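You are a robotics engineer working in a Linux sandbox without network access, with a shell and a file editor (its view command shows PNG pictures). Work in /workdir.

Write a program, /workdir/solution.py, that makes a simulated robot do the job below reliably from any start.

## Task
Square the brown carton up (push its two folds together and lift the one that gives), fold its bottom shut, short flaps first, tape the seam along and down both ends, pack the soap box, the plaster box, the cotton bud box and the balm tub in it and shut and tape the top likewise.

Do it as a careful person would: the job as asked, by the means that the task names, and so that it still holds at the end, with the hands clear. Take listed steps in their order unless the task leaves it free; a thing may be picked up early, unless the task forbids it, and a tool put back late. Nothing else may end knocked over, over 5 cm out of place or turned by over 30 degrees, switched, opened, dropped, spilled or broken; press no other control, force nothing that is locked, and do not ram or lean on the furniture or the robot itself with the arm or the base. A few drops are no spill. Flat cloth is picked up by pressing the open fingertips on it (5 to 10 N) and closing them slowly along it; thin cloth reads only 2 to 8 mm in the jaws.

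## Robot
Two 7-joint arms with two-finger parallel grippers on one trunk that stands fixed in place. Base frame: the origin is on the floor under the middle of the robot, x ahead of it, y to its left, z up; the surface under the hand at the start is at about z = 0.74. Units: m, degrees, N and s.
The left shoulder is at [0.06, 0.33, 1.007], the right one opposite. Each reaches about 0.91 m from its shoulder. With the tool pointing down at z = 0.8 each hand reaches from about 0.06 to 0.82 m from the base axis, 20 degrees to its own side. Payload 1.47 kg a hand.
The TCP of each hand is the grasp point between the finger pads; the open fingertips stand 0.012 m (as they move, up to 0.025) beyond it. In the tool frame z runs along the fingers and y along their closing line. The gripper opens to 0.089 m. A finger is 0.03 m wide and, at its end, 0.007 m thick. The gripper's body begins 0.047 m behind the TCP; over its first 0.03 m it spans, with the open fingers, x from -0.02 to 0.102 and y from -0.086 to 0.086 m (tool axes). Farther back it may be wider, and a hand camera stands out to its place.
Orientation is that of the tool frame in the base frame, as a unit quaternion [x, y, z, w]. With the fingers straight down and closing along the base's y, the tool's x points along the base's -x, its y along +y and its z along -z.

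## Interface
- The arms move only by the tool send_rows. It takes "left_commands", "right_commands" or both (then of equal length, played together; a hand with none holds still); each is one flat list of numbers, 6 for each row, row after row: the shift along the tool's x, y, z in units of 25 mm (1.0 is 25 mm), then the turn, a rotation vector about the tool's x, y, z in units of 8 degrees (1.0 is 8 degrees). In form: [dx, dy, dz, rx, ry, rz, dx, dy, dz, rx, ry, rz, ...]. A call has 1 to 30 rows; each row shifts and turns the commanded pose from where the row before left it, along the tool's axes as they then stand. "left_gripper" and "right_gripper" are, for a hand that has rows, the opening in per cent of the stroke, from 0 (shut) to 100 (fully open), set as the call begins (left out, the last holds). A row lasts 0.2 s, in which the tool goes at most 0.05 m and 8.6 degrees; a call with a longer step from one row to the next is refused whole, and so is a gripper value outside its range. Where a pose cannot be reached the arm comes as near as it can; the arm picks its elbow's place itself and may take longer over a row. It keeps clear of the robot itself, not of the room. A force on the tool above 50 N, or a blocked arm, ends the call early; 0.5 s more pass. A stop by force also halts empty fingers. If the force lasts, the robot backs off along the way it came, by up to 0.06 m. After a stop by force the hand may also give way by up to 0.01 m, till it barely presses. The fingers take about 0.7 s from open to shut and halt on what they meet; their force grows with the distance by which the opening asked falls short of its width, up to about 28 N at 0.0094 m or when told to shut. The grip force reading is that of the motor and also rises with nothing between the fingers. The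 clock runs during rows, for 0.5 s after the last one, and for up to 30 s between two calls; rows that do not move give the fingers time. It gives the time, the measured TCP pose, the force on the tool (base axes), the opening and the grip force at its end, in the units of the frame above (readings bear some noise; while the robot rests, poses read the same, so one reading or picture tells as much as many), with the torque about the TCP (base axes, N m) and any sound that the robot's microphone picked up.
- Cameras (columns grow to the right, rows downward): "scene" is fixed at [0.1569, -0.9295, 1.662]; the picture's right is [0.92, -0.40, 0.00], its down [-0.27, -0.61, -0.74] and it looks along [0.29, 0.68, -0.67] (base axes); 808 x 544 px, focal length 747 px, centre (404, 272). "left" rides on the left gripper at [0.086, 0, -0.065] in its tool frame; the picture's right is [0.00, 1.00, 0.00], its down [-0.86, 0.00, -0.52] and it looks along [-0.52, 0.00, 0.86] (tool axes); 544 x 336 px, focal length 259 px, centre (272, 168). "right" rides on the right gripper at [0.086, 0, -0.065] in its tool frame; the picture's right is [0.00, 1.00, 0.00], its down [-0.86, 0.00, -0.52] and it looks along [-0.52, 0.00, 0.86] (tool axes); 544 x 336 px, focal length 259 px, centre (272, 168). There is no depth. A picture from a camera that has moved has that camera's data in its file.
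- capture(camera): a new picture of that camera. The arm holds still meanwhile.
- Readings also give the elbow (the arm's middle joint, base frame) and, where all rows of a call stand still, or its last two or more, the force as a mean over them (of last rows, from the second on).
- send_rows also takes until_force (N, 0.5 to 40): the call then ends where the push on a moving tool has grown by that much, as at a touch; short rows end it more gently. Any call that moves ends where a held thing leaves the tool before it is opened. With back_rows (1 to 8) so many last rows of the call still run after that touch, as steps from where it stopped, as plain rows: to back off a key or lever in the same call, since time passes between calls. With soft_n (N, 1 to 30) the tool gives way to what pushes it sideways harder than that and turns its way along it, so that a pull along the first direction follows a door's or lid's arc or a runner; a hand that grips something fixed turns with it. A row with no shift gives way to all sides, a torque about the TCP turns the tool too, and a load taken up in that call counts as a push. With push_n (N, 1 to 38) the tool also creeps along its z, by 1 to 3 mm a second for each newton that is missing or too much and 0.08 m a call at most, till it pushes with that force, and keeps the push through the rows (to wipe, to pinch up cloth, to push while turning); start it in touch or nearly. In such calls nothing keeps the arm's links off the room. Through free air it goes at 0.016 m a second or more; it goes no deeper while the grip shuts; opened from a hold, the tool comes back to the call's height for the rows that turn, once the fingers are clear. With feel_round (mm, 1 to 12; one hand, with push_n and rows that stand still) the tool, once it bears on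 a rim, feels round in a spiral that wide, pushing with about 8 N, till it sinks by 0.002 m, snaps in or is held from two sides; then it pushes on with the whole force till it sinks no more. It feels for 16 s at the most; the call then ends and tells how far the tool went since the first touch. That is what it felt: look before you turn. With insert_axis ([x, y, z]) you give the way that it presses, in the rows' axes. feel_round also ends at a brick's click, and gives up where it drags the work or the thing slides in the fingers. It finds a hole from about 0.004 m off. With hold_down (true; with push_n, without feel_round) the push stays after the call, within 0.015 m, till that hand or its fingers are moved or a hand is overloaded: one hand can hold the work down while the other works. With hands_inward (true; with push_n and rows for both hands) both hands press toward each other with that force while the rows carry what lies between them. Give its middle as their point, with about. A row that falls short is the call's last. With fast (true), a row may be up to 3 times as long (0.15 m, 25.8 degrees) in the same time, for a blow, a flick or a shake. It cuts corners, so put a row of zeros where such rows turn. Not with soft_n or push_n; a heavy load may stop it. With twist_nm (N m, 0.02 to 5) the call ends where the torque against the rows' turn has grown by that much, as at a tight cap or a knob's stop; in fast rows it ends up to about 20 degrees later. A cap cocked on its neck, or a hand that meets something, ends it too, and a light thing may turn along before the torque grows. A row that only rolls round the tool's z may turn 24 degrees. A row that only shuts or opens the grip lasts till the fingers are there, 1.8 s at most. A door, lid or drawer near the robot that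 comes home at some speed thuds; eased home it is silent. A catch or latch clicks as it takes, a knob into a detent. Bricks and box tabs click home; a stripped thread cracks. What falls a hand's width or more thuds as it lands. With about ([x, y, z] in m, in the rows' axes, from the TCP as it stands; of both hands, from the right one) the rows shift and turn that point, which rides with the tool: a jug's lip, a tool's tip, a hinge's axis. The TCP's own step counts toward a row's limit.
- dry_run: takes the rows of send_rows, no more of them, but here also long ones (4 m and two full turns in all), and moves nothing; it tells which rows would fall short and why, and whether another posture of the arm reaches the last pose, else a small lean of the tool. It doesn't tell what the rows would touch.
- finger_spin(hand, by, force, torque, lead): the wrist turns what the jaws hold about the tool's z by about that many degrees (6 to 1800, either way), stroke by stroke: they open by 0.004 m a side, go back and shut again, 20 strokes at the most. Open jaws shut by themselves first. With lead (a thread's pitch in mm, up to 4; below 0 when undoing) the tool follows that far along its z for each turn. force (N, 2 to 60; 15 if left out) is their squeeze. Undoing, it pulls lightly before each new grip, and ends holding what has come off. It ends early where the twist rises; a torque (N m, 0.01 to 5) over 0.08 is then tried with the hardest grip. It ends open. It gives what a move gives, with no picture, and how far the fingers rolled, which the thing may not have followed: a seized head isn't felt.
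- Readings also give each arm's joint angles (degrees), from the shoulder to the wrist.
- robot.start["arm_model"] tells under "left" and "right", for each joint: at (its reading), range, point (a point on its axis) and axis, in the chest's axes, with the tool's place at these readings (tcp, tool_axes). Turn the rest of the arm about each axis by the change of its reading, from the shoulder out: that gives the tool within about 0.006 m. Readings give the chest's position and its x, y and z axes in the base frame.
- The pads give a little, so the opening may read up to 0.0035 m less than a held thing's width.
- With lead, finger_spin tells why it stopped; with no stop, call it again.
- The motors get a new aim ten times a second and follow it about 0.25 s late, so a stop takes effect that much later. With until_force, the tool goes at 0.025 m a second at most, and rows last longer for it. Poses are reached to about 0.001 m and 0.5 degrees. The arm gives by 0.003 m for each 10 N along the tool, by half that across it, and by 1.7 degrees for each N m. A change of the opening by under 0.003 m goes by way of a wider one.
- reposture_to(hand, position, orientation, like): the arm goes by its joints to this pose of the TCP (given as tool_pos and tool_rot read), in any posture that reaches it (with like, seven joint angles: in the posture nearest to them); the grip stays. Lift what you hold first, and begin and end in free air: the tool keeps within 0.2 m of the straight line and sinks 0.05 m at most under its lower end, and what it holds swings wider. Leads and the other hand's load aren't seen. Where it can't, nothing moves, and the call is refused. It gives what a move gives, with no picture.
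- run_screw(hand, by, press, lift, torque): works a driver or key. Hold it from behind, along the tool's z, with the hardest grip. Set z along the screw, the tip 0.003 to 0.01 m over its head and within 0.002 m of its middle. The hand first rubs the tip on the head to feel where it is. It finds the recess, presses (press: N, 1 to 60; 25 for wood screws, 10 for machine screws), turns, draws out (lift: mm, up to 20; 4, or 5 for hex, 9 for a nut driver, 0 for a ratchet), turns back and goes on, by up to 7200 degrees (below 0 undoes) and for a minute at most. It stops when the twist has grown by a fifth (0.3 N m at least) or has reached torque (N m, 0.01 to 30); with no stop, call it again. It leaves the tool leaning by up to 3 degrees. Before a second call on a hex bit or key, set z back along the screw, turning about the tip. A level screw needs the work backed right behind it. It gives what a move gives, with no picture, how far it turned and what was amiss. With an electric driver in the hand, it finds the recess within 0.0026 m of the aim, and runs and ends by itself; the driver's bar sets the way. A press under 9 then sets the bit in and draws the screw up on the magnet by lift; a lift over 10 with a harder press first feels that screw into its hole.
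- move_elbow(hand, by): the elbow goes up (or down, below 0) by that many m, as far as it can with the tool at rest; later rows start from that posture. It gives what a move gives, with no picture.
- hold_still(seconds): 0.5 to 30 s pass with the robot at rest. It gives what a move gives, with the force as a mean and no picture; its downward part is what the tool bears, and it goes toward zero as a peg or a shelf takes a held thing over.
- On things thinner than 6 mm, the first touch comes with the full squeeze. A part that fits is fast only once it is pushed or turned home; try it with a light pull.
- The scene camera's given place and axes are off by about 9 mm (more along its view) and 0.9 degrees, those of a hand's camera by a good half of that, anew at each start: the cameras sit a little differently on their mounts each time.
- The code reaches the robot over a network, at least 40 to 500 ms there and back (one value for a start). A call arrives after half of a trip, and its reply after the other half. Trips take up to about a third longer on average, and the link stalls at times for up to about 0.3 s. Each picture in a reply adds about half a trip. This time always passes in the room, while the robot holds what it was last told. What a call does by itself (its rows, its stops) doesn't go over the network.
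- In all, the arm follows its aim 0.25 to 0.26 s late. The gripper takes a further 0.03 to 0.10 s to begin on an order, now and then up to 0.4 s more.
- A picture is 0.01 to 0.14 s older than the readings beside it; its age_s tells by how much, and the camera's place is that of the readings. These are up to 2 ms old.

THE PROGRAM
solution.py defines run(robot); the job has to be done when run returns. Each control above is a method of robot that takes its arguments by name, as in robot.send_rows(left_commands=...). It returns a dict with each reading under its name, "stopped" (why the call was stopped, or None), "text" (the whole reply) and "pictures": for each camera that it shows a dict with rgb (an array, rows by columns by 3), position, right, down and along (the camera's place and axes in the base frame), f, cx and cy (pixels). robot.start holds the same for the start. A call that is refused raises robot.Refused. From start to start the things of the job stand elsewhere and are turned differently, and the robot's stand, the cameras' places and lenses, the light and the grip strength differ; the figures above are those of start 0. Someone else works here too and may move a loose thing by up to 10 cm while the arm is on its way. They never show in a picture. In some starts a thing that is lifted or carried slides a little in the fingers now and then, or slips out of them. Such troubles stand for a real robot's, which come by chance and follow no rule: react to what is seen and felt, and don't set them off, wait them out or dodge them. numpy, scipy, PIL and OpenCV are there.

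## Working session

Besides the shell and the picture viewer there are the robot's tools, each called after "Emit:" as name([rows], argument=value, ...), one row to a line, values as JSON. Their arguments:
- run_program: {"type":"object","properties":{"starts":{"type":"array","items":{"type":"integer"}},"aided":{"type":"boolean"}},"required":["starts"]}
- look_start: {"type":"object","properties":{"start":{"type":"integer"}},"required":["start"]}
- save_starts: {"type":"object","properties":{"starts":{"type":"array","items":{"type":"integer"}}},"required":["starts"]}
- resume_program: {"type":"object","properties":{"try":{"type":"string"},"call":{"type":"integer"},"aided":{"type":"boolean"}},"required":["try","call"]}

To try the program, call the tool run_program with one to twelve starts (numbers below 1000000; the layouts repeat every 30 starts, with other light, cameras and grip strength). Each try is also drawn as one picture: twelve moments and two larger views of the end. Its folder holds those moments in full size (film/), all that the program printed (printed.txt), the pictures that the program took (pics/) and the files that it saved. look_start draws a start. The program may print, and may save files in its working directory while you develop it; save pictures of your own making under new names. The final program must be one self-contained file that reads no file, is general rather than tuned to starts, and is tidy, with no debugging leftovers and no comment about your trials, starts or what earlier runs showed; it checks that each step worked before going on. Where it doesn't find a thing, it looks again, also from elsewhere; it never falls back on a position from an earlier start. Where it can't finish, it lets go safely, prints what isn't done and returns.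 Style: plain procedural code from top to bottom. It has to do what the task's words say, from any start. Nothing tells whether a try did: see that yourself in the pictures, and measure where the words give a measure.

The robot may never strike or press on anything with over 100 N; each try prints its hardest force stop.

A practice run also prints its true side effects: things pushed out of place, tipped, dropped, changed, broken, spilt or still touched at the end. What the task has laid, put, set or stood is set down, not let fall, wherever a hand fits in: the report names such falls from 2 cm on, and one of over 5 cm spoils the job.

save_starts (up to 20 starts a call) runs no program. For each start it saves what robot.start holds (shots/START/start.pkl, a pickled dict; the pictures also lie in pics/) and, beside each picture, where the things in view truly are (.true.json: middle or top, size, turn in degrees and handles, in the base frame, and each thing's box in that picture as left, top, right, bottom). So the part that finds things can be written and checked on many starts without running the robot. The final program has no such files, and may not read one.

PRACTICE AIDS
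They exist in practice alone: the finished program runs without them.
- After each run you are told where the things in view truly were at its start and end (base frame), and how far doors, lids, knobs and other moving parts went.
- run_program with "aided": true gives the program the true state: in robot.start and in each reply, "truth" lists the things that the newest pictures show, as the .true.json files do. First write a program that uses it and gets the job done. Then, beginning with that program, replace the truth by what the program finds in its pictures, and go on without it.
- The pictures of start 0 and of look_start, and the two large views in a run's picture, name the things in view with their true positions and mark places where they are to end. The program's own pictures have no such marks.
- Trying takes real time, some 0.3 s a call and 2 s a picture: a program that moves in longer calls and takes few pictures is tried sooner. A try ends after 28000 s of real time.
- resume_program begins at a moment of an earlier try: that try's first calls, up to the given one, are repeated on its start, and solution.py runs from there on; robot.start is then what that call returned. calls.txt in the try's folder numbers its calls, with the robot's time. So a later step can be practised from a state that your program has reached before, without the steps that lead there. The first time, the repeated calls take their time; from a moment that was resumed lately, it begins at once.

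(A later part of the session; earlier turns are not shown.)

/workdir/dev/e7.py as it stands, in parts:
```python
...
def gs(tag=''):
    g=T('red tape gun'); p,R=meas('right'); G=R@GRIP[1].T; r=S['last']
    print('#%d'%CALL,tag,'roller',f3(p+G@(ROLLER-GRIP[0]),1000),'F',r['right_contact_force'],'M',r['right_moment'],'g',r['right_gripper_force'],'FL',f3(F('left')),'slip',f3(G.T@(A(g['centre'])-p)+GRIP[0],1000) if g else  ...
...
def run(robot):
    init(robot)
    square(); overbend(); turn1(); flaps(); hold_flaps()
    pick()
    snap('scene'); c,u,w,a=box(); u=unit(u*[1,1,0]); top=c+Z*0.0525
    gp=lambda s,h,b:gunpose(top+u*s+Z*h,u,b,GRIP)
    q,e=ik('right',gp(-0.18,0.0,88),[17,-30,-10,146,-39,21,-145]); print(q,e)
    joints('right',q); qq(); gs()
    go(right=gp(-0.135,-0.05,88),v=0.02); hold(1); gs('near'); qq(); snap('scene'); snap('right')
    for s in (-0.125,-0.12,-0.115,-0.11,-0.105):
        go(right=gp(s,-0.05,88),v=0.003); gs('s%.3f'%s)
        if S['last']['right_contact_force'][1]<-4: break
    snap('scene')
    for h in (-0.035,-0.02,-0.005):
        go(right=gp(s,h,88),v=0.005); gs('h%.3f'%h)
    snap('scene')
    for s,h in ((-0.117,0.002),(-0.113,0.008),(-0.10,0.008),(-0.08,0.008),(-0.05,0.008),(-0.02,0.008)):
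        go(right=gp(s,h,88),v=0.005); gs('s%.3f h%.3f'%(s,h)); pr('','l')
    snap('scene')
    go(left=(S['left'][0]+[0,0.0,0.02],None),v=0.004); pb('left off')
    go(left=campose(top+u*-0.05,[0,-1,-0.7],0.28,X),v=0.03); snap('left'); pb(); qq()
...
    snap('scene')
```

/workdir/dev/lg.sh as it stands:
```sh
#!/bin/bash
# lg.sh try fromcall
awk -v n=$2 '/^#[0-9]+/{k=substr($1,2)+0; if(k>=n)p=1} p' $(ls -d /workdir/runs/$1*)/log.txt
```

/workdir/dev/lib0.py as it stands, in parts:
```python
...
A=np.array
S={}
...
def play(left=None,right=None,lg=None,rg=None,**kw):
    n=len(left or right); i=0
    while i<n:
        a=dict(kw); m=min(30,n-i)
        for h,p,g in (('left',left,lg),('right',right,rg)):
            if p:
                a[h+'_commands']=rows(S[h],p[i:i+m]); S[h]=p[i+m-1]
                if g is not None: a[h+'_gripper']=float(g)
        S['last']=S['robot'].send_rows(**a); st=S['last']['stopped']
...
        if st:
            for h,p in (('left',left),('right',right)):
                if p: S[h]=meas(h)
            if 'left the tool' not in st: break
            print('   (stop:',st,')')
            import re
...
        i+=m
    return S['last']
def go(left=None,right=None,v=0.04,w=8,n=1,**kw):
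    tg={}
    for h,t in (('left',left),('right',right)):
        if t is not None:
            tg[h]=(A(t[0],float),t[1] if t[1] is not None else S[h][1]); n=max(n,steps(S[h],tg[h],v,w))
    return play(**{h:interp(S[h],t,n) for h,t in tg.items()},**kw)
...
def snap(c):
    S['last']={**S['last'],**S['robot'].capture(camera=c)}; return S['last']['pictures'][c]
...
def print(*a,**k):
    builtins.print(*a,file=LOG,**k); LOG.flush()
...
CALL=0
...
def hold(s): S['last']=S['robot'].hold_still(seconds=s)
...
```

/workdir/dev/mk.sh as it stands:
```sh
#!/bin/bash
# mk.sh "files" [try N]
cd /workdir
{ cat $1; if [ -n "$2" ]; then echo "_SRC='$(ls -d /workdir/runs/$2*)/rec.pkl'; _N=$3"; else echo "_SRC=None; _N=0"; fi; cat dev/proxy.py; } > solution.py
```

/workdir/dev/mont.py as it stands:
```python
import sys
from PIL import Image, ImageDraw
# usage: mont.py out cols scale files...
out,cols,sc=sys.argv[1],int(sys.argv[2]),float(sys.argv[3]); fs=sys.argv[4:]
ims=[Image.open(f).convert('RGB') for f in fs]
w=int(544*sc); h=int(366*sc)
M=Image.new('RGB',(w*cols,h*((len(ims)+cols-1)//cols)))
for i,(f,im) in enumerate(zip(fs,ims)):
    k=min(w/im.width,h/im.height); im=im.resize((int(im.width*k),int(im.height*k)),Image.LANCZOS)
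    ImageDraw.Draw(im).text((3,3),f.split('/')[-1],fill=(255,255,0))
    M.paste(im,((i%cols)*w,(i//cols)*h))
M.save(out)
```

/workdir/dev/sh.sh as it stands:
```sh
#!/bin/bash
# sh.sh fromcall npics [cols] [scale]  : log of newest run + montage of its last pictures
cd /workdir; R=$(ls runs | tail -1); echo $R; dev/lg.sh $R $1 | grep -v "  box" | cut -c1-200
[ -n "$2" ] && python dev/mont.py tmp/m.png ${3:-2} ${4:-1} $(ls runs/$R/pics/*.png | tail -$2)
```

```bash
cd /workdir; dev/sh.sh 105 3
```

```text
037_start5
#106 s0.020 h0.012 roller 553,-46,933 F [0.7, -0.8, 3.1] M [-0.15, -0.06, -0.01] g 27.2 FL -0,0,0 slip 3,0,-3 C[0.478,-0.07,0.866] y-88 t9  heard: rip, rip
#107 s0.060 h0.012 roller 553,-9,932 F [0.0, -0.7, 1.3] M [-0.27, -0.02, -0.03] g 27.3 FL 0,0,-0 slip 2,1,-3 C[0.479,-0.07,0.866] y-88 t9  heard: rip
#108 s0.090 h0.012 roller 552,17,931 F [0.2, -0.2, -0.2] M [-0.37, -0.04, 0.01] g 27.5 FL -0,-0,-1 slip 3,1,-3 C[0.479,-0.07,0.866] y-88 t9  heard: rip, rip
#109 s0.105 h0.012 roller 551,18,931 F [0.6, -0.2, 0.1] M [-0.39, -0.02, 0.04] g 27.5 FL 1,0,0 slip 3,1,-3 C[0.479,-0.07,0.866] y-88 t9  
#110 s0.115 h0.012 roller 550,19,931 F [1.0, 0.3, 0.8] M [-0.5, -0.07, 0.08] g 27.0 FL -0,0,1 slip 3,1,-3 C[0.479,-0.07,0.866] y-88 t9  
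#111 s0.122 h0.010 roller 549,20,930 F [0.5, -1.2, 2.3] M [-0.75, 0.05, 0.06] g 26.8 FL -0,-0,-0 slip 2,1,-3 C[0.479,-0.07,0.866] y-88 t9  
#112 s0.125 h0.004 roller 549,20,930 F [-0.1, -1.0, 1.9] M [-0.74, 0.03, 0.06] g 27.4 FL -1,-0,0 slip 3,1,-3 C[0.479,-0.07,0.866] y-88 t9  
#113 s0.124 h-0.004 roller 547,16,929 F [-0.4, 1.4, 8.2] M [-1.2, 0.12, -0.13] g 27.4 FL 0,-0,-0 slip 2,1,-4 C[0.479,-0.07,0.866] y-88 t9  
#114 s0.122 h-0.012 roller 551,15,922 F [0.6, 0.5, 8.7] M [-1.63, -0.17, 0.03] g 27.5 FL -0,0,0 slip 2,5,-3 C[0.479,-0.07,0.866] y-88 t9  heard: rip
#115 s0.120 h-0.024 roller 551,13,910 F [1.0, 0.7, 8.8] M [-1.7, -0.23, 0.17] g 27.7 FL 0,-0,-0 slip -2,10,-2 C[0.479,-0.07,0.866] y-88 t9  
#116 s0.118 h-0.036 roller 551,11,899 F [1.4, 1.0, 9.8] M [-1.84, -0.21, 0.21] g 27.7 FL 0,1,-0 slip -5,14,-2 C[0.478,-0.07,0.866] y-88 t9  heard: rip
#117 s0.116 h-0.048 roller 552,10,888 F [1.6, 0.8, 9.4] M [-1.93, -0.1, 0.2] g 27.7 FL 0,-1,0 slip -7,18,-1 C[0.478,-0.07,0.866] y-88 t9  
      qL [-18.0, 11.6, -27.7, 73.7, 23.4, 112.4, 49.8] qR [67.8, 80.0, 49.4, -2.1, -117.4, 105.3, -156.5]
#119 b45 roller 552,10,888 F [0.7, 1.4, 8.7] M [-1.91, -0.06, 0.21] g 28.3 FL -0,0,0 slip -7,18,-1 C[0.478,-0.07,0.866] y-88 t9  
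#120 b50 roller 551,10,889 F [1.2, 0.7, 9.0] M [-1.94, -0.09, 0.24] g 28.0 FL -1,-0,0 slip -7,18,-0 C[0.478,-0.07,0.866] y-88 t9  
#121 b55 roller 551,12,888 F [1.4, -0.6, 7.6] M [-1.87, -0.03, 0.22] g 27.7 FL -1,-0,-0 slip -7,18,-1 C[0.478,-0.07,0.866] y-88 t9  
#122 b60 roller 550,13,889 F [2.4, -0.6, 7.7] M [-1.88, -0.02, 0.22] g 27.6 FL -2,-0,-0 slip -7,19,-0 C[0.478,-0.07,0.866] y-88 t9  
#123 out roller 546,32,879 F [0.1, -0.3, 7.2] M [-1.76, 0.17, 0.05] g 28.0 FL 0,-0,-1 slip -9,22,1 C[0.478,-0.07,0.866] y-88 t9  
#124 up roller 549,97,941 F [-0.8, -0.7, -3.4] M [0.27, -0.01, 0.04] g 27.9 FL 1,-1,0 slip -1,-1,4 C[0.478,-0.07,0.866] y-88 t9  heard: snap
```

View /workdir/tmp/m.png

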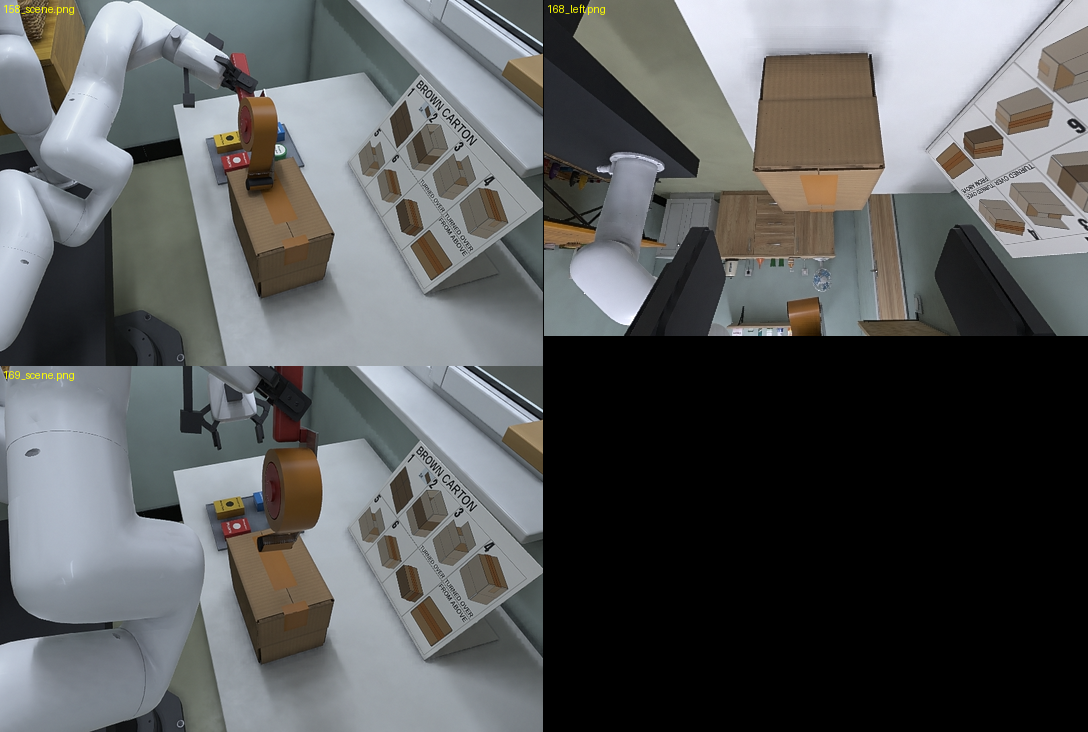

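```bash
cd /workdir
python - <<'E'
s=open('dev/e7.py').read()
a=s.index("    go(left=(A([0.45,0.56,1.15])")
s=s[:a]+'''    go(left=(A([0.55,0.40,1.10]),None),lg=100)
    go(right=gp(-0.02,0.012,70),v=0.004,w=3); gs()
    for k in range(1,12):
        go(right=gp(-0.02+0.01*k,0.011+0.0007*k,70),v=0.003); hold(1.5); gs('s%.3f'%(-0.02+0.01*k))
    go(right=gp(0.09,0.03,70),v=0.004); gs('lift'); snap('scene')
    for b in (90,105,115,125,130,135,140):
        go(right=gp(0.09,0.03,b),v=0.006,w=3); gs('b%d'%b)
    snap('scene')
'''
open('dev/e7.py','w').write(s)
s=open('dev/lib0.py').read()
s=s.replace("        S['last']=S['robot'].send_rows(**a); st=S['last']['stopped']\n","        S['last']=S['robot'].send_rows(**a); st=S['last']['stopped']\n        if 'heard' in S['last']['text']: print('   (#%d'%CALL,S['last']['text'].split('heard')[-1].strip()[:60],')')\n")
open('dev/lib0.py','w').write(s)
E
dev/mk.sh "dev/lib0.py dev/p1.py dev/e7.py" 033 104
```

```text
(no output)
```

Emit:
resume_program(try="033_start5", call=104, aided=true)

```text
start 5: the program ran to its end; ended at 306 s after 35 calls; force stops 0; side effects: none; picture: runs/038_start5/film.png
truly, at the start (base frame, m): brown carton middle [0.571, -0.005, 0.742], turned -90.0 degrees; soap box middle [0.524, 0.305, 0.761], turned -90.0 degrees; brown carton inside top [0.526, -0.005, 0.818], turned -90.0 degrees; plaster box middle [0.524, 0.215, 0.759], turned -90.0 degrees; cotton bud box middle [0.646, 0.305, 0.763], turned -90.0 degrees; balm tub middle [0.646, 0.215, 0.762], turned -90.0 degrees; brown carton back bottom flap middle [0.482, -0.155, 0.751], turned to 0.0 degrees (shut 90.0, open 0.0); brown carton right bottom flap middle [0.486, -0.19, 0.744], turned to -0.0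 degrees (shut 90.0, open 0.0); brown carton front bottom flap middle [0.482, -0.005, 0.742], turned to 0.0 degrees (shut 90.0, open 0.0); brown carton left bottom flap middle [0.486, 0.03, 0.748], turned to 0.0 degrees (shut 90.0, open 0.0); brown carton back wall middle [0.571, -0.155, 0.751], turned to 178.0 degrees (shut 90.0, open 0.0); brown carton right wall middle [0.571, -0.19, 0.744], turned to 2.0 degrees (shut 90.0, open 0.0); goods board middle [0.586, 0.26, 0.744], turned -90.0 degrees; brown carton left wall middle [0.571, 0.03, 0.748], turned to 2.0 degrees (shut 90.0, open 0.0); brown carton back top flap middle [0.66, -0.155, 0.751], turned to 0.0 degrees (shut 90.0, open 0.0); brown carton right top flap middle [0.656, -0.19, 0.744], turned to -0.0 degrees (shut 90.0, open 0.0)
truly, at the end (base frame, m): brown carton middle [0.479, -0.07, 0.866], turned -88.0 degrees; soap box middle [0.524, 0.305, 0.761], turned -90.0 degrees; brown carton inside top [0.556, -0.067, 0.911], turned -88.0 degrees; plaster box middle [0.524, 0.215, 0.759], turned -90.0 degrees; cotton bud box middle [0.646, 0.305, 0.763], turned -90.0 degrees; balm tub middle [0.646, 0.215, 0.762], turned -90.0 degrees; red tape gun middle [0.519, -0.118, 0.96], turned 81.0 degrees; brown carton right bottom flap middle [0.559, -0.141, 0.913], turned to 90.0 degrees (shut 90.0, open 0.0); brown carton back bottom flap middle [0.595, -0.067, 0.917], turned to 90.3 degrees (shut 90.0, open 0.0); brown carton front bottom flap middle [0.517, -0.068, 0.917], turned to 90.3 degrees (shut 90.0, open 0.0); brown carton right wall middle [0.56, -0.179, 0.866], turned to 89.4 degrees (shut 90.0, open 0.0); brown carton left bottom flap middle [0.553, 0.006, 0.913], turned to 90.0 degrees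 (shut 90.0, open 0.0); brown carton back wall middle [0.633, -0.066, 0.866], turned to 90.6 degrees (shut 90.0, open 0.0); brown carton right top flap middle [0.56, -0.179, 0.782], turned to 0.0 degrees (shut 90.0, open 0.0); brown carton front top flap middle [0.48, -0.07, 0.778], turned to 0.6 degrees (shut 90.0, open 0.0); goods board middle [0.586, 0.26, 0.744], turned -90.0 degrees
truly, parts that move: brown carton back bottom flap turns from 90 (shut) to 0 (open) degrees: 0 at the start, 0 to 90.3 on the way, 90.3 at the end; brown carton right bottom flap turns from 90 (shut) to 0 (open) degrees: -0 at the start, -0 to 90.2 on the way, 90 at the end; brown carton front bottom flap turns from 90 (shut) to 0 (open) degrees: 0 at the start, 0 to 90.3 on the way, 90.3 at the end; brown carton left bottom flap turns from 90 (shut) to 0 (open) degrees: 0 at the start, 0 to 90.2 on the way, 90 at the end; brown carton back wall turns from 90 (shut) to 0 (open) degrees: 178 at the start, 90.6 to 178 on the way, 90.6 at the end; brown carton right wall turns from 90 (shut) to 0 (open) degrees: 2 at the start, 2 to 89.4 on the way, 89.4 at the end; brown carton left wall turns from 90 (shut) to 0 (open) degrees: 2 at the start, 2 to 2 on the way, 2 at the end; brown carton back top flap turns from 90 (shut) to 0 (open) degrees: 0 at the start, -0.7 to 0.9 on the way, 0.9 at the end
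```

```bash
cd /workdir; dev/sh.sh 105 2 | cut -c1-130
```

```text
038_start5
#106  roller 554,-85,933 F [0.2, 0.6, 3.2] M [0.03, -0.04, 0.0] g 27.2 FL -0,0,0 slip 2,0,-3 C[0.478,-0.07,0.866] y-88 t9  
#108 s-0.010 roller 554,-79,933 F [-0.6, -0.5, 3.6] M [-0.29, -0.09, 0.01] g 27.4 FL -0,-0,-1 slip 2,1,-3 C[0.478,-0.07,0.866] y-8
#110 s0.000 roller 555,-68,933 F [0.2, -0.2, 3.6] M [-0.24, -0.06, -0.04] g 27.1 FL -1,-0,-0 slip 2,0,-3 C[0.478,-0.07,0.866] y-88
   (#111 : rip )
#112 s0.010 roller 554,-56,933 F [-0.4, -0.8, 2.0] M [-0.19, -0.03, -0.02] g 27.1 FL 1,0,-1 slip 3,1,-4 C[0.478,-0.07,0.866] y-88 
#114 s0.020 roller 554,-47,933 F [-0.1, -1.8, 0.6] M [-0.09, -0.01, 0.0] g 27.3 FL 0,0,0 slip 2,1,-3 C[0.478,-0.07,0.866] y-88 t9 
#116 s0.030 roller 553,-36,933 F [0.0, 0.1, -2.2] M [0.2, 0.0, 0.0] g 27.3 FL 0,1,-0 slip 3,0,-3 C[0.478,-0.07,0.866] y-88 t9  
#118 s0.040 roller 553,-27,935 F [0.2, 0.1, -4.6] M [0.25, -0.01, 0.0] g 27.5 FL -0,0,-0 slip 3,1,-3 C[0.478,-0.07,0.866] y-88 t9 
#120 s0.050 roller 552,-17,934 F [0.3, -0.2, -4.6] M [0.21, 0.01, -0.03] g 27.4 FL 0,0,-1 slip 2,0,-3 C[0.478,-0.07,0.866] y-88 t9
#122 s0.060 roller 553,-7,935 F [0.3, 0.5, -3.7] M [0.21, -0.01, -0.02] g 27.0 FL 0,-0,-0 slip 2,0,-3 C[0.478,-0.07,0.866] y-88 t9
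#124 s0.070 roller 553,3,935 F [-0.5, 0.9, -4.3] M [0.22, -0.01, 0.03] g 26.7 FL -1,-0,0 slip 3,1,-3 C[0.478,-0.07,0.866] y-88 t9 
#126 s0.080 roller 552,13,936 F [0.3, 0.3, -3.2] M [0.18, -0.02, 0.03] g 27.4 FL -0,-2,-0 slip 2,0,-3 C[0.478,-0.07,0.866] y-88 t9
#128 s0.090 roller 552,23,937 F [-0.8, 0.0, -4.3] M [0.25, 0.0, -0.01] g 26.8 FL -0,-0,1 slip 2,1,-3 C[0.478,-0.07,0.866] y-88 t9 
#129 lift roller 551,23,947 F [0.6, -0.1, -3.4] M [0.23, 0.01, -0.01] g 27.1 FL 0,0,1 slip 3,0,-3 C[0.478,-0.07,0.866] y-88 t9  
#131 b90 roller 551,23,947 F [0.9, 0.6, -4.5] M [0.08, 0.01, -0.01] g 26.4 FL -0,0,0 slip 3,1,-3 C[0.478,-0.07,0.866] y-88 t9  
#132 b105 roller 551,23,947 F [-0.6, 1.1, -4.5] M [-0.02, -0.03, -0.03] g 27.3 FL 1,-1,-0 slip 3,1,-3 C[0.478,-0.07,0.866] y-88 t9
   (#133 : snap
stopped in row 7 (right hand): the held thing left th )
   (stop: stopped in row 7 (right hand): the held thing left the tool; the commanded pose is now the measured one )
#134 b115 roller 553,22,949 F [0.6, -0.3, -0.8] M [0.03, 0.03, -0.03] g 22.5 FL 0,0,1 slip 72,71,36 C[0.479,-0.07,0.866] y-88 t9  
#135 b125 roller 554,23,949 F [0.6, 0.9, -0.2] M [-0.04, -0.01, -0.02] g 22.7 FL 1,-0,0 slip 52,58,38 C[0.479,-0.07,0.866] y-88 t9
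#136 b130 roller 554,21,948 F [0.2, 0.2, 0.5] M [-0.04, -0.01, -0.02] g 23.2 FL -0,-0,0 slip 44,48,37 C[0.479,-0.07,0.866] y-88 t9
#137 b135 roller 553,23,948 F [-0.5, 0.8, 0.3] M [-0.01, 0.0, 0.02] g 22.3 FL -1,-0,-0 slip 34,40,36 C[0.479,-0.07,0.866] y-88 t9 
#138 b140 roller 554,23,950 F [0.4, -0.3, -0.2] M [-0.02, 0.02, -0.03] g 23.0 FL -0,0,1 slip 27,32,37 C[0.479,-0.07,0.866] y-88 t9
```

View /workdir/tmp/m.png

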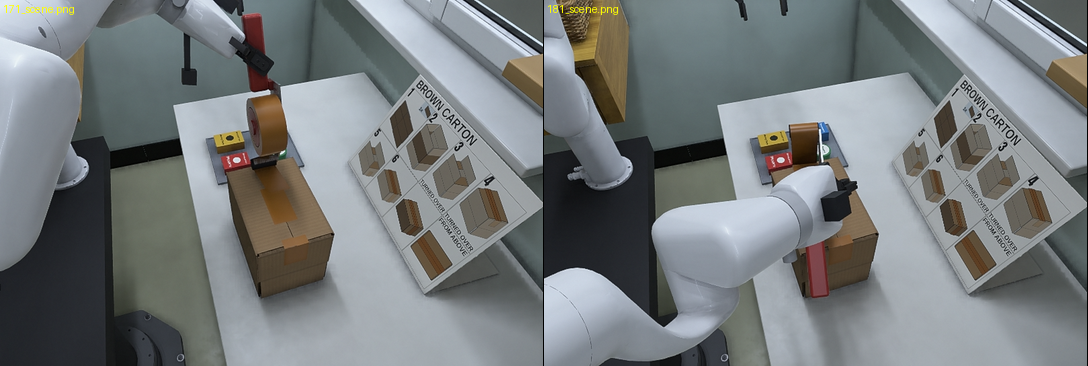

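```bash
cd /workdir; ls; wc -l dev/*.py
```

```text
dev
pics
runs
shots
solution.py
start0
tmp
   15 dev/cam.py
   62 dev/e1.py
   34 dev/e2.py
   50 dev/e3.py
   13 dev/e4.py
   24 dev/e5.py
   23 dev/e6.py
   55 dev/e7.py
   35 dev/fitik.py
  167 dev/kin.py
  165 dev/lib0.py
   12 dev/mont.py
   84 dev/p1.py
   34 dev/proxy.py
  773 total
```

```bash
cd /workdir; cat dev/lib0.py; cat dev/mk.sh dev/sh.sh dev/lg.sh
```

```text
import numpy as np, cv2, time, pickle
from scipy.spatial.transform import Rotation as Rot
np.set_printoptions(precision=4, suppress=True, linewidth=160)
A=np.array
S={}
def init(robot):
    S['robot']=robot; S['last']=robot.start
    for h in ('left','right'): S[h]=meas(h)
def meas(h):
    r=S['last']; return A(r[h+'_tool_pos'],float), Rot.from_quat(r[h+'_tool_rot']).as_matrix()
def RZ(d): return Rot.from_euler('z',d,degrees=True).as_matrix()
def RY(d): return Rot.from_euler('y',d,degrees=True).as_matrix()
def RX(d): return Rot.from_euler('x',d,degrees=True).as_matrix()
DOWN=np.diag([-1.,1,-1])
def steps(a,b,v,w):
    rv=Rot.from_matrix(a[1].T@b[1]).as_rotvec()
    return int(max(1,np.ceil(np.linalg.norm(b[0]-a[0])/v),np.ceil(np.degrees(np.linalg.norm(rv))/w)))
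def interp(a,b,n):
    rv=Rot.from_matrix(a[1].T@b[1]).as_rotvec()
    return [(a[0]+(b[0]-a[0])*k/n,a[1]@Rot.from_rotvec(rv*k/n).as_matrix()) for k in range(1,n+1)]
def rows(a,path):
    out=[]
    for b in path:
        out+=list(a[1].T@(b[0]-a[0])/0.025)+list(np.degrees(Rot.from_matrix(a[1].T@b[1]).as_rotvec())/8); a=b
    return [float(x) for x in out]
def show(tag=''):
    r=S['last']
    print(tag,'t=%.1f'%r['time_s'],'stop=',r['stopped'])
    for h in ('left','right'):
        p,R=meas(h)
        print('   ',h,p,'err',(p-S[h][0])*1000,np.degrees(Rot.from_matrix(R@S[h][1].T).as_rotvec()).round(1),'F',r[h+'_contact_force'],'M',r[h+'_moment'],'w',r[h+'_width'],r[h+'_gripper_force'])
def play(left=None,right=None,lg=None,rg=None,**kw):
    n=len(left or right); i=0
    while i<n:
        a=dict(kw); m=min(30,n-i)
        for h,p,g in (('left',left,lg),('right',right,rg)):
            if p:
                a[h+'_commands']=rows(S[h],p[i:i+m]); S[h]=p[i+m-1]
                if g is not None: a[h+'_gripper']=float(g)
        S['last']=S['robot'].send_rows(**a); st=S['last']['stopped']
        if 'heard' in S['last']['text']: print('   (#%d'%CALL,S['last']['text'].split('heard')[-1].strip()[:60],')')
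        if st:
            for h,p in (('left',left),('right',right)):
                if p: S[h]=meas(h)
            if 'left the tool' not in st: break
            print('   (stop:',st,')')
            import re
            k=re.search(r'row (\d+)',st); m=max(1,int(k.group(1))-1) if k else m
        i+=m
    return S['last']
def go(left=None,right=None,v=0.04,w=8,n=1,**kw):
    tg={}
    for h,t in (('left',left),('right',right)):
        if t is not None:
            tg[h]=(A(t[0],float),t[1] if t[1] is not None else S[h][1]); n=max(n,steps(S[h],tg[h],v,w))
    return play(**{h:interp(S[h],t,n) for h,t in tg.items()},**kw)
def truth(pat=''):
    for t in S['last'].get('truth',[]):
        if pat in t['name']: print('      ',{k:v for k,v in t.items() if k not in('box','handles','moves','shut_open')})
CAM_P=A([0.086,0,-0.065]); CAM_R=A([[0,1,0],[-0.8565,0,-0.5163],[-0.5163,0,0.8565]]).T
def campose(target,direction,dist,right):
    a=A(direction,float); a/=np.linalg.norm(a); r=A(right,float); r-=a*(r@a); r/=np.linalg.norm(r); d=np.cross(a,r)
    Rc=np.c_[r,d,a]; R=Rc@CAM_R.T; u,_,vt=np.linalg.svd(R); R=u@vt
    return A(target)-a*dist-R@CAM_P,R
def snap(c):
    S['last']={**S['last'],**S['robot'].capture(camera=c)}; return S['last']['pictures'][c]
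import builtins
LOG=open('log.txt','w')
def print(*a,**k):
    builtins.print(*a,file=LOG,**k); LOG.flush()
def tool(z,x):
    z=A(z,float); z/=np.linalg.norm(z); x=A(x,float); x-=z*(x@z); x/=np.linalg.norm(x); return np.c_[x,np.cross(z,x),z]
def sd(d): return np.sin(np.radians(d))
def cd(d): return np.cos(np.radians(d))
def T(name):
    for t in S['last'].get('truth',[]):
        if t['name']==name: return t
CALL=0
def cs():
    o=[]; w=None
    for t in S['last'].get('truth',[]):
        n=t['name']
        if n=='brown carton': o.append('C%s y%g t%s'%(str(t['centre']).replace(' ',''),t['yaw'],t['tilt']))
        elif n=='red tape gun': o.append('G%s y%g t%s'%(str(t['centre']).replace(' ',''),t['yaw'],t['tilt']))
        elif 'wall' in n: w=180-t['now'] if 'back' in n else t['now']
        elif 'now' in t and abs(t['now'])>0.5: o.append(''.join(x[0] for x in n.split()[2:4])+':%.0f'%t['now'])
    return ' '.join(sorted(o))+(' W%.1f'%w if w is not None else '')
def f3(p,k=1): return ','.join('%.0f'%(x*k) for x in p)
def pr(tag='',hands='lr'):
    r=S['last']; s='#%d %s t=%.0f'%(CALL,tag,r['time_s'])
    for h in ('left','right'):
        if h[0] not in hands: continue
        p,R=meas(h); s+=' %s[%s] e[%s] F[%s]'%(h[0].upper(),f3(p,1000),f3(p-S[h][0],1000),f3(r[h+'_contact_force']))
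        a=np.degrees(Rot.from_matrix(R@S[h][1].T).magnitude())
        if a>2.5: s+=' ROT%.1f'%a
    print(s,cs(),('STOP '+r['stopped'][:90]) if r['stopped'] else '')
def hold(s): S['last']=S['robot'].hold_still(seconds=s)
Z=A([0,0,1.]); X=A([1.,0,0]); Y=A([0,1.,0])
ROLLER=A([0.1415,-0.0505,0])
def gunpose(C,t,beta,grip):
    gx=-(cd(beta)*t+sd(beta)*Z); gy=-sd(beta)*t+cd(beta)*Z; G=np.c_[gx,gy,np.cross(gx,gy)]
    return A(C)+G@(grip[0]-ROLLER),G@grip[1]
def fm(h='right'):
    r=S['last']; print('      F',r[h+'_contact_force'],'M',r[h+'_moment'],'w',r[h+'_width'],r[h+'_gripper_force'],'q',r[h+'_joint angles'],[l for l in r['text'].split('\n') if 'ound' in l or 'heard' in l])
def repo(h,t,like=None):
    kw={} if like is None else {'like':[float(x) for x in like]}
    S['last']=S['robot'].reposture_to(hand=h,position=[float(x) for x in t[0]],orientation=[float(x) for x in Rot.from_matrix(t[1]).as_quat()],**kw); S[h]=t
def tipz(w): return float(np.interp(w,[0,.0127,.036,.0623,.089],[.0243,.0251,.0246,.0208,.0123]))
def tipat(P,R,off): return A(P)-R@A(off,float),R
def ang(): return float(cs().split('W')[1])
def unit(v): v=A(v,float); return v/np.linalg.norm(v)
def rot(ax,d): return Rot.from_rotvec(unit(ax)*np.radians(d)).as_matrix()
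def box():
    """centre, u (right->left), w (front->back), a (bottom->top) from truth"""
    out=[]
    for n in ('back','right','left'):
        t=T('brown carton %s wall'%n)
        if not t: continue
        ax=unit(t['axis']); d=A(t['centre'])-t['pivot']; d=unit(d-ax*(d@ax)); W=180-t['now'] if n=='back' else t['now']
        if n=='back': u=d; w=rot(ax,W)@-u; c=A(t['centre'])-0.0765*w
        else:
            w=d if n=='right' else -d; u=-rot(ax,-W)@w; c=A(t['centre'])+(0.1115*u if n=='right' else -0.1115*u)
        out.append((c,u,w,-ax))
    c,u,w,a=np.mean(out,0)
    return c,unit(u),unit(w),unit(a)
def pb(tag=''):
    pr(tag)
    try: c,u,w,a=box(); print('      box',f3(c,1000),'u',u.round(2),'w',w.round(2),'a',a.round(2))
    except Exception: pass
def qq(): print('      qL',S['last']['left_joint angles'],'qR',S['last']['right_joint angles'])
# ---- kinematics
def rotm(ax,a):
    x,y,z=ax; K=A([[0,-z,y],[z,0,-x],[-y,x,0]]); return np.eye(3)+np.sin(a)*K+(1-np.cos(a))*K@K
def fk(h,q):
    m=S['robot'].start['arm_model'][h]; CH=A([0,0,1.007]); R=np.eye(3); t=np.zeros(3); P=[];Ax=[]
    for i in range(7):
        ax=unit(m['axis'][i]); p=A(m['point'][i])+CH
        P.append(R@p+t); Ax.append(R@ax)
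        Ri=rotm(ax,np.radians(q[i]-m['at'][i])); t=t+R@(p-Ri@p); R=R@Ri
    tcp=R@(A(m['tcp'])+CH)+t; P=A(P); Ax=A(Ax)
    return tcp,R@A(m['tool_axes']).T,np.vstack([np.cross(Ax,tcp-P).T,0.3*Ax.T]),P[3]
def ik(h,pose,q,it=80):
    L=A(S['robot'].start['arm_model'][h]['range']); q=A(q,float)
    for k in range(it):
        p,R,J,_=fk(h,q); e=np.r_[pose[0]-p,0.3*Rot.from_matrix(pose[1]@R.T).as_rotvec()]
        if np.linalg.norm(e)<2e-4: break
        dq=J.T@np.linalg.solve(J@J.T+1e-4*np.eye(6),e); dq*=min(1,0.3/np.abs(dq).max()); q=np.clip(q+np.degrees(dq),L[:,0]+3,L[:,1]-3)
    return q,np.linalg.norm(e)
def ikup(h,pose,q):
    L=A(S['robot'].start['arm_model'][h]['range']); q,e=ik(h,pose,q)
    cost=lambda q:-fk(h,q)[3][2]+.02*(((q-L.mean(1))/(L[:,1]-L[:,0])*2)**8).sum()
    for k in range(60):
        n=np.linalg.svd(fk(h,q)[2])[2][-1]; g=cost(q+n)-cost(q-n)
        if abs(g)<2e-5 or e>1e-3: break
        q,e=ik(h,pose,q-n*np.clip(g*4000,-6,6),20)
    return q,e
def swing(h,pose,q5=0,q6=70,q7=0):
    q,e=ikup(h,pose,[15,15,0,120,q5,q6,q7])
    if e>1e-3: print('IK FAIL',h,pose,q,e)
    repo(h,pose,q)
FAR=np.diag([1.,-1,-1])
def sidepose(C,e,d,s,half,w=0.0623,a=38):
    n=-s*e; R=tool(cd(a)*n+sd(a)*d,-d)
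    return tipat(C+s*e*half,R,[0.015,0,tipz(w)])
def F(h): return A(S['last'][h+'_contact_force'])
#!/bin/bash
# mk.sh "files" [try N]
cd /workdir
{ cat $1; if [ -n "$2" ]; then echo "_SRC='$(ls -d /workdir/runs/$2*)/rec.pkl'; _N=$3"; else echo "_SRC=None; _N=0"; fi; cat dev/proxy.py; } > solution.py
#!/bin/bash
# sh.sh fromcall npics [cols] [scale]  : log of newest run + montage of its last pictures
cd /workdir; R=$(ls runs | tail -1); echo $R; dev/lg.sh $R $1 | grep -v "  box" | cut -c1-200
[ -n "$2" ] && python dev/mont.py tmp/m.png ${3:-2} ${4:-1} $(ls runs/$R/pics/*.png | tail -$2)
#!/bin/bash
# lg.sh try fromcall
awk -v n=$2 '/^#[0-9]+/{k=substr($1,2)+0; if(k>=n)p=1} p' $(ls -d /workdir/runs/$1*)/log.txt
```

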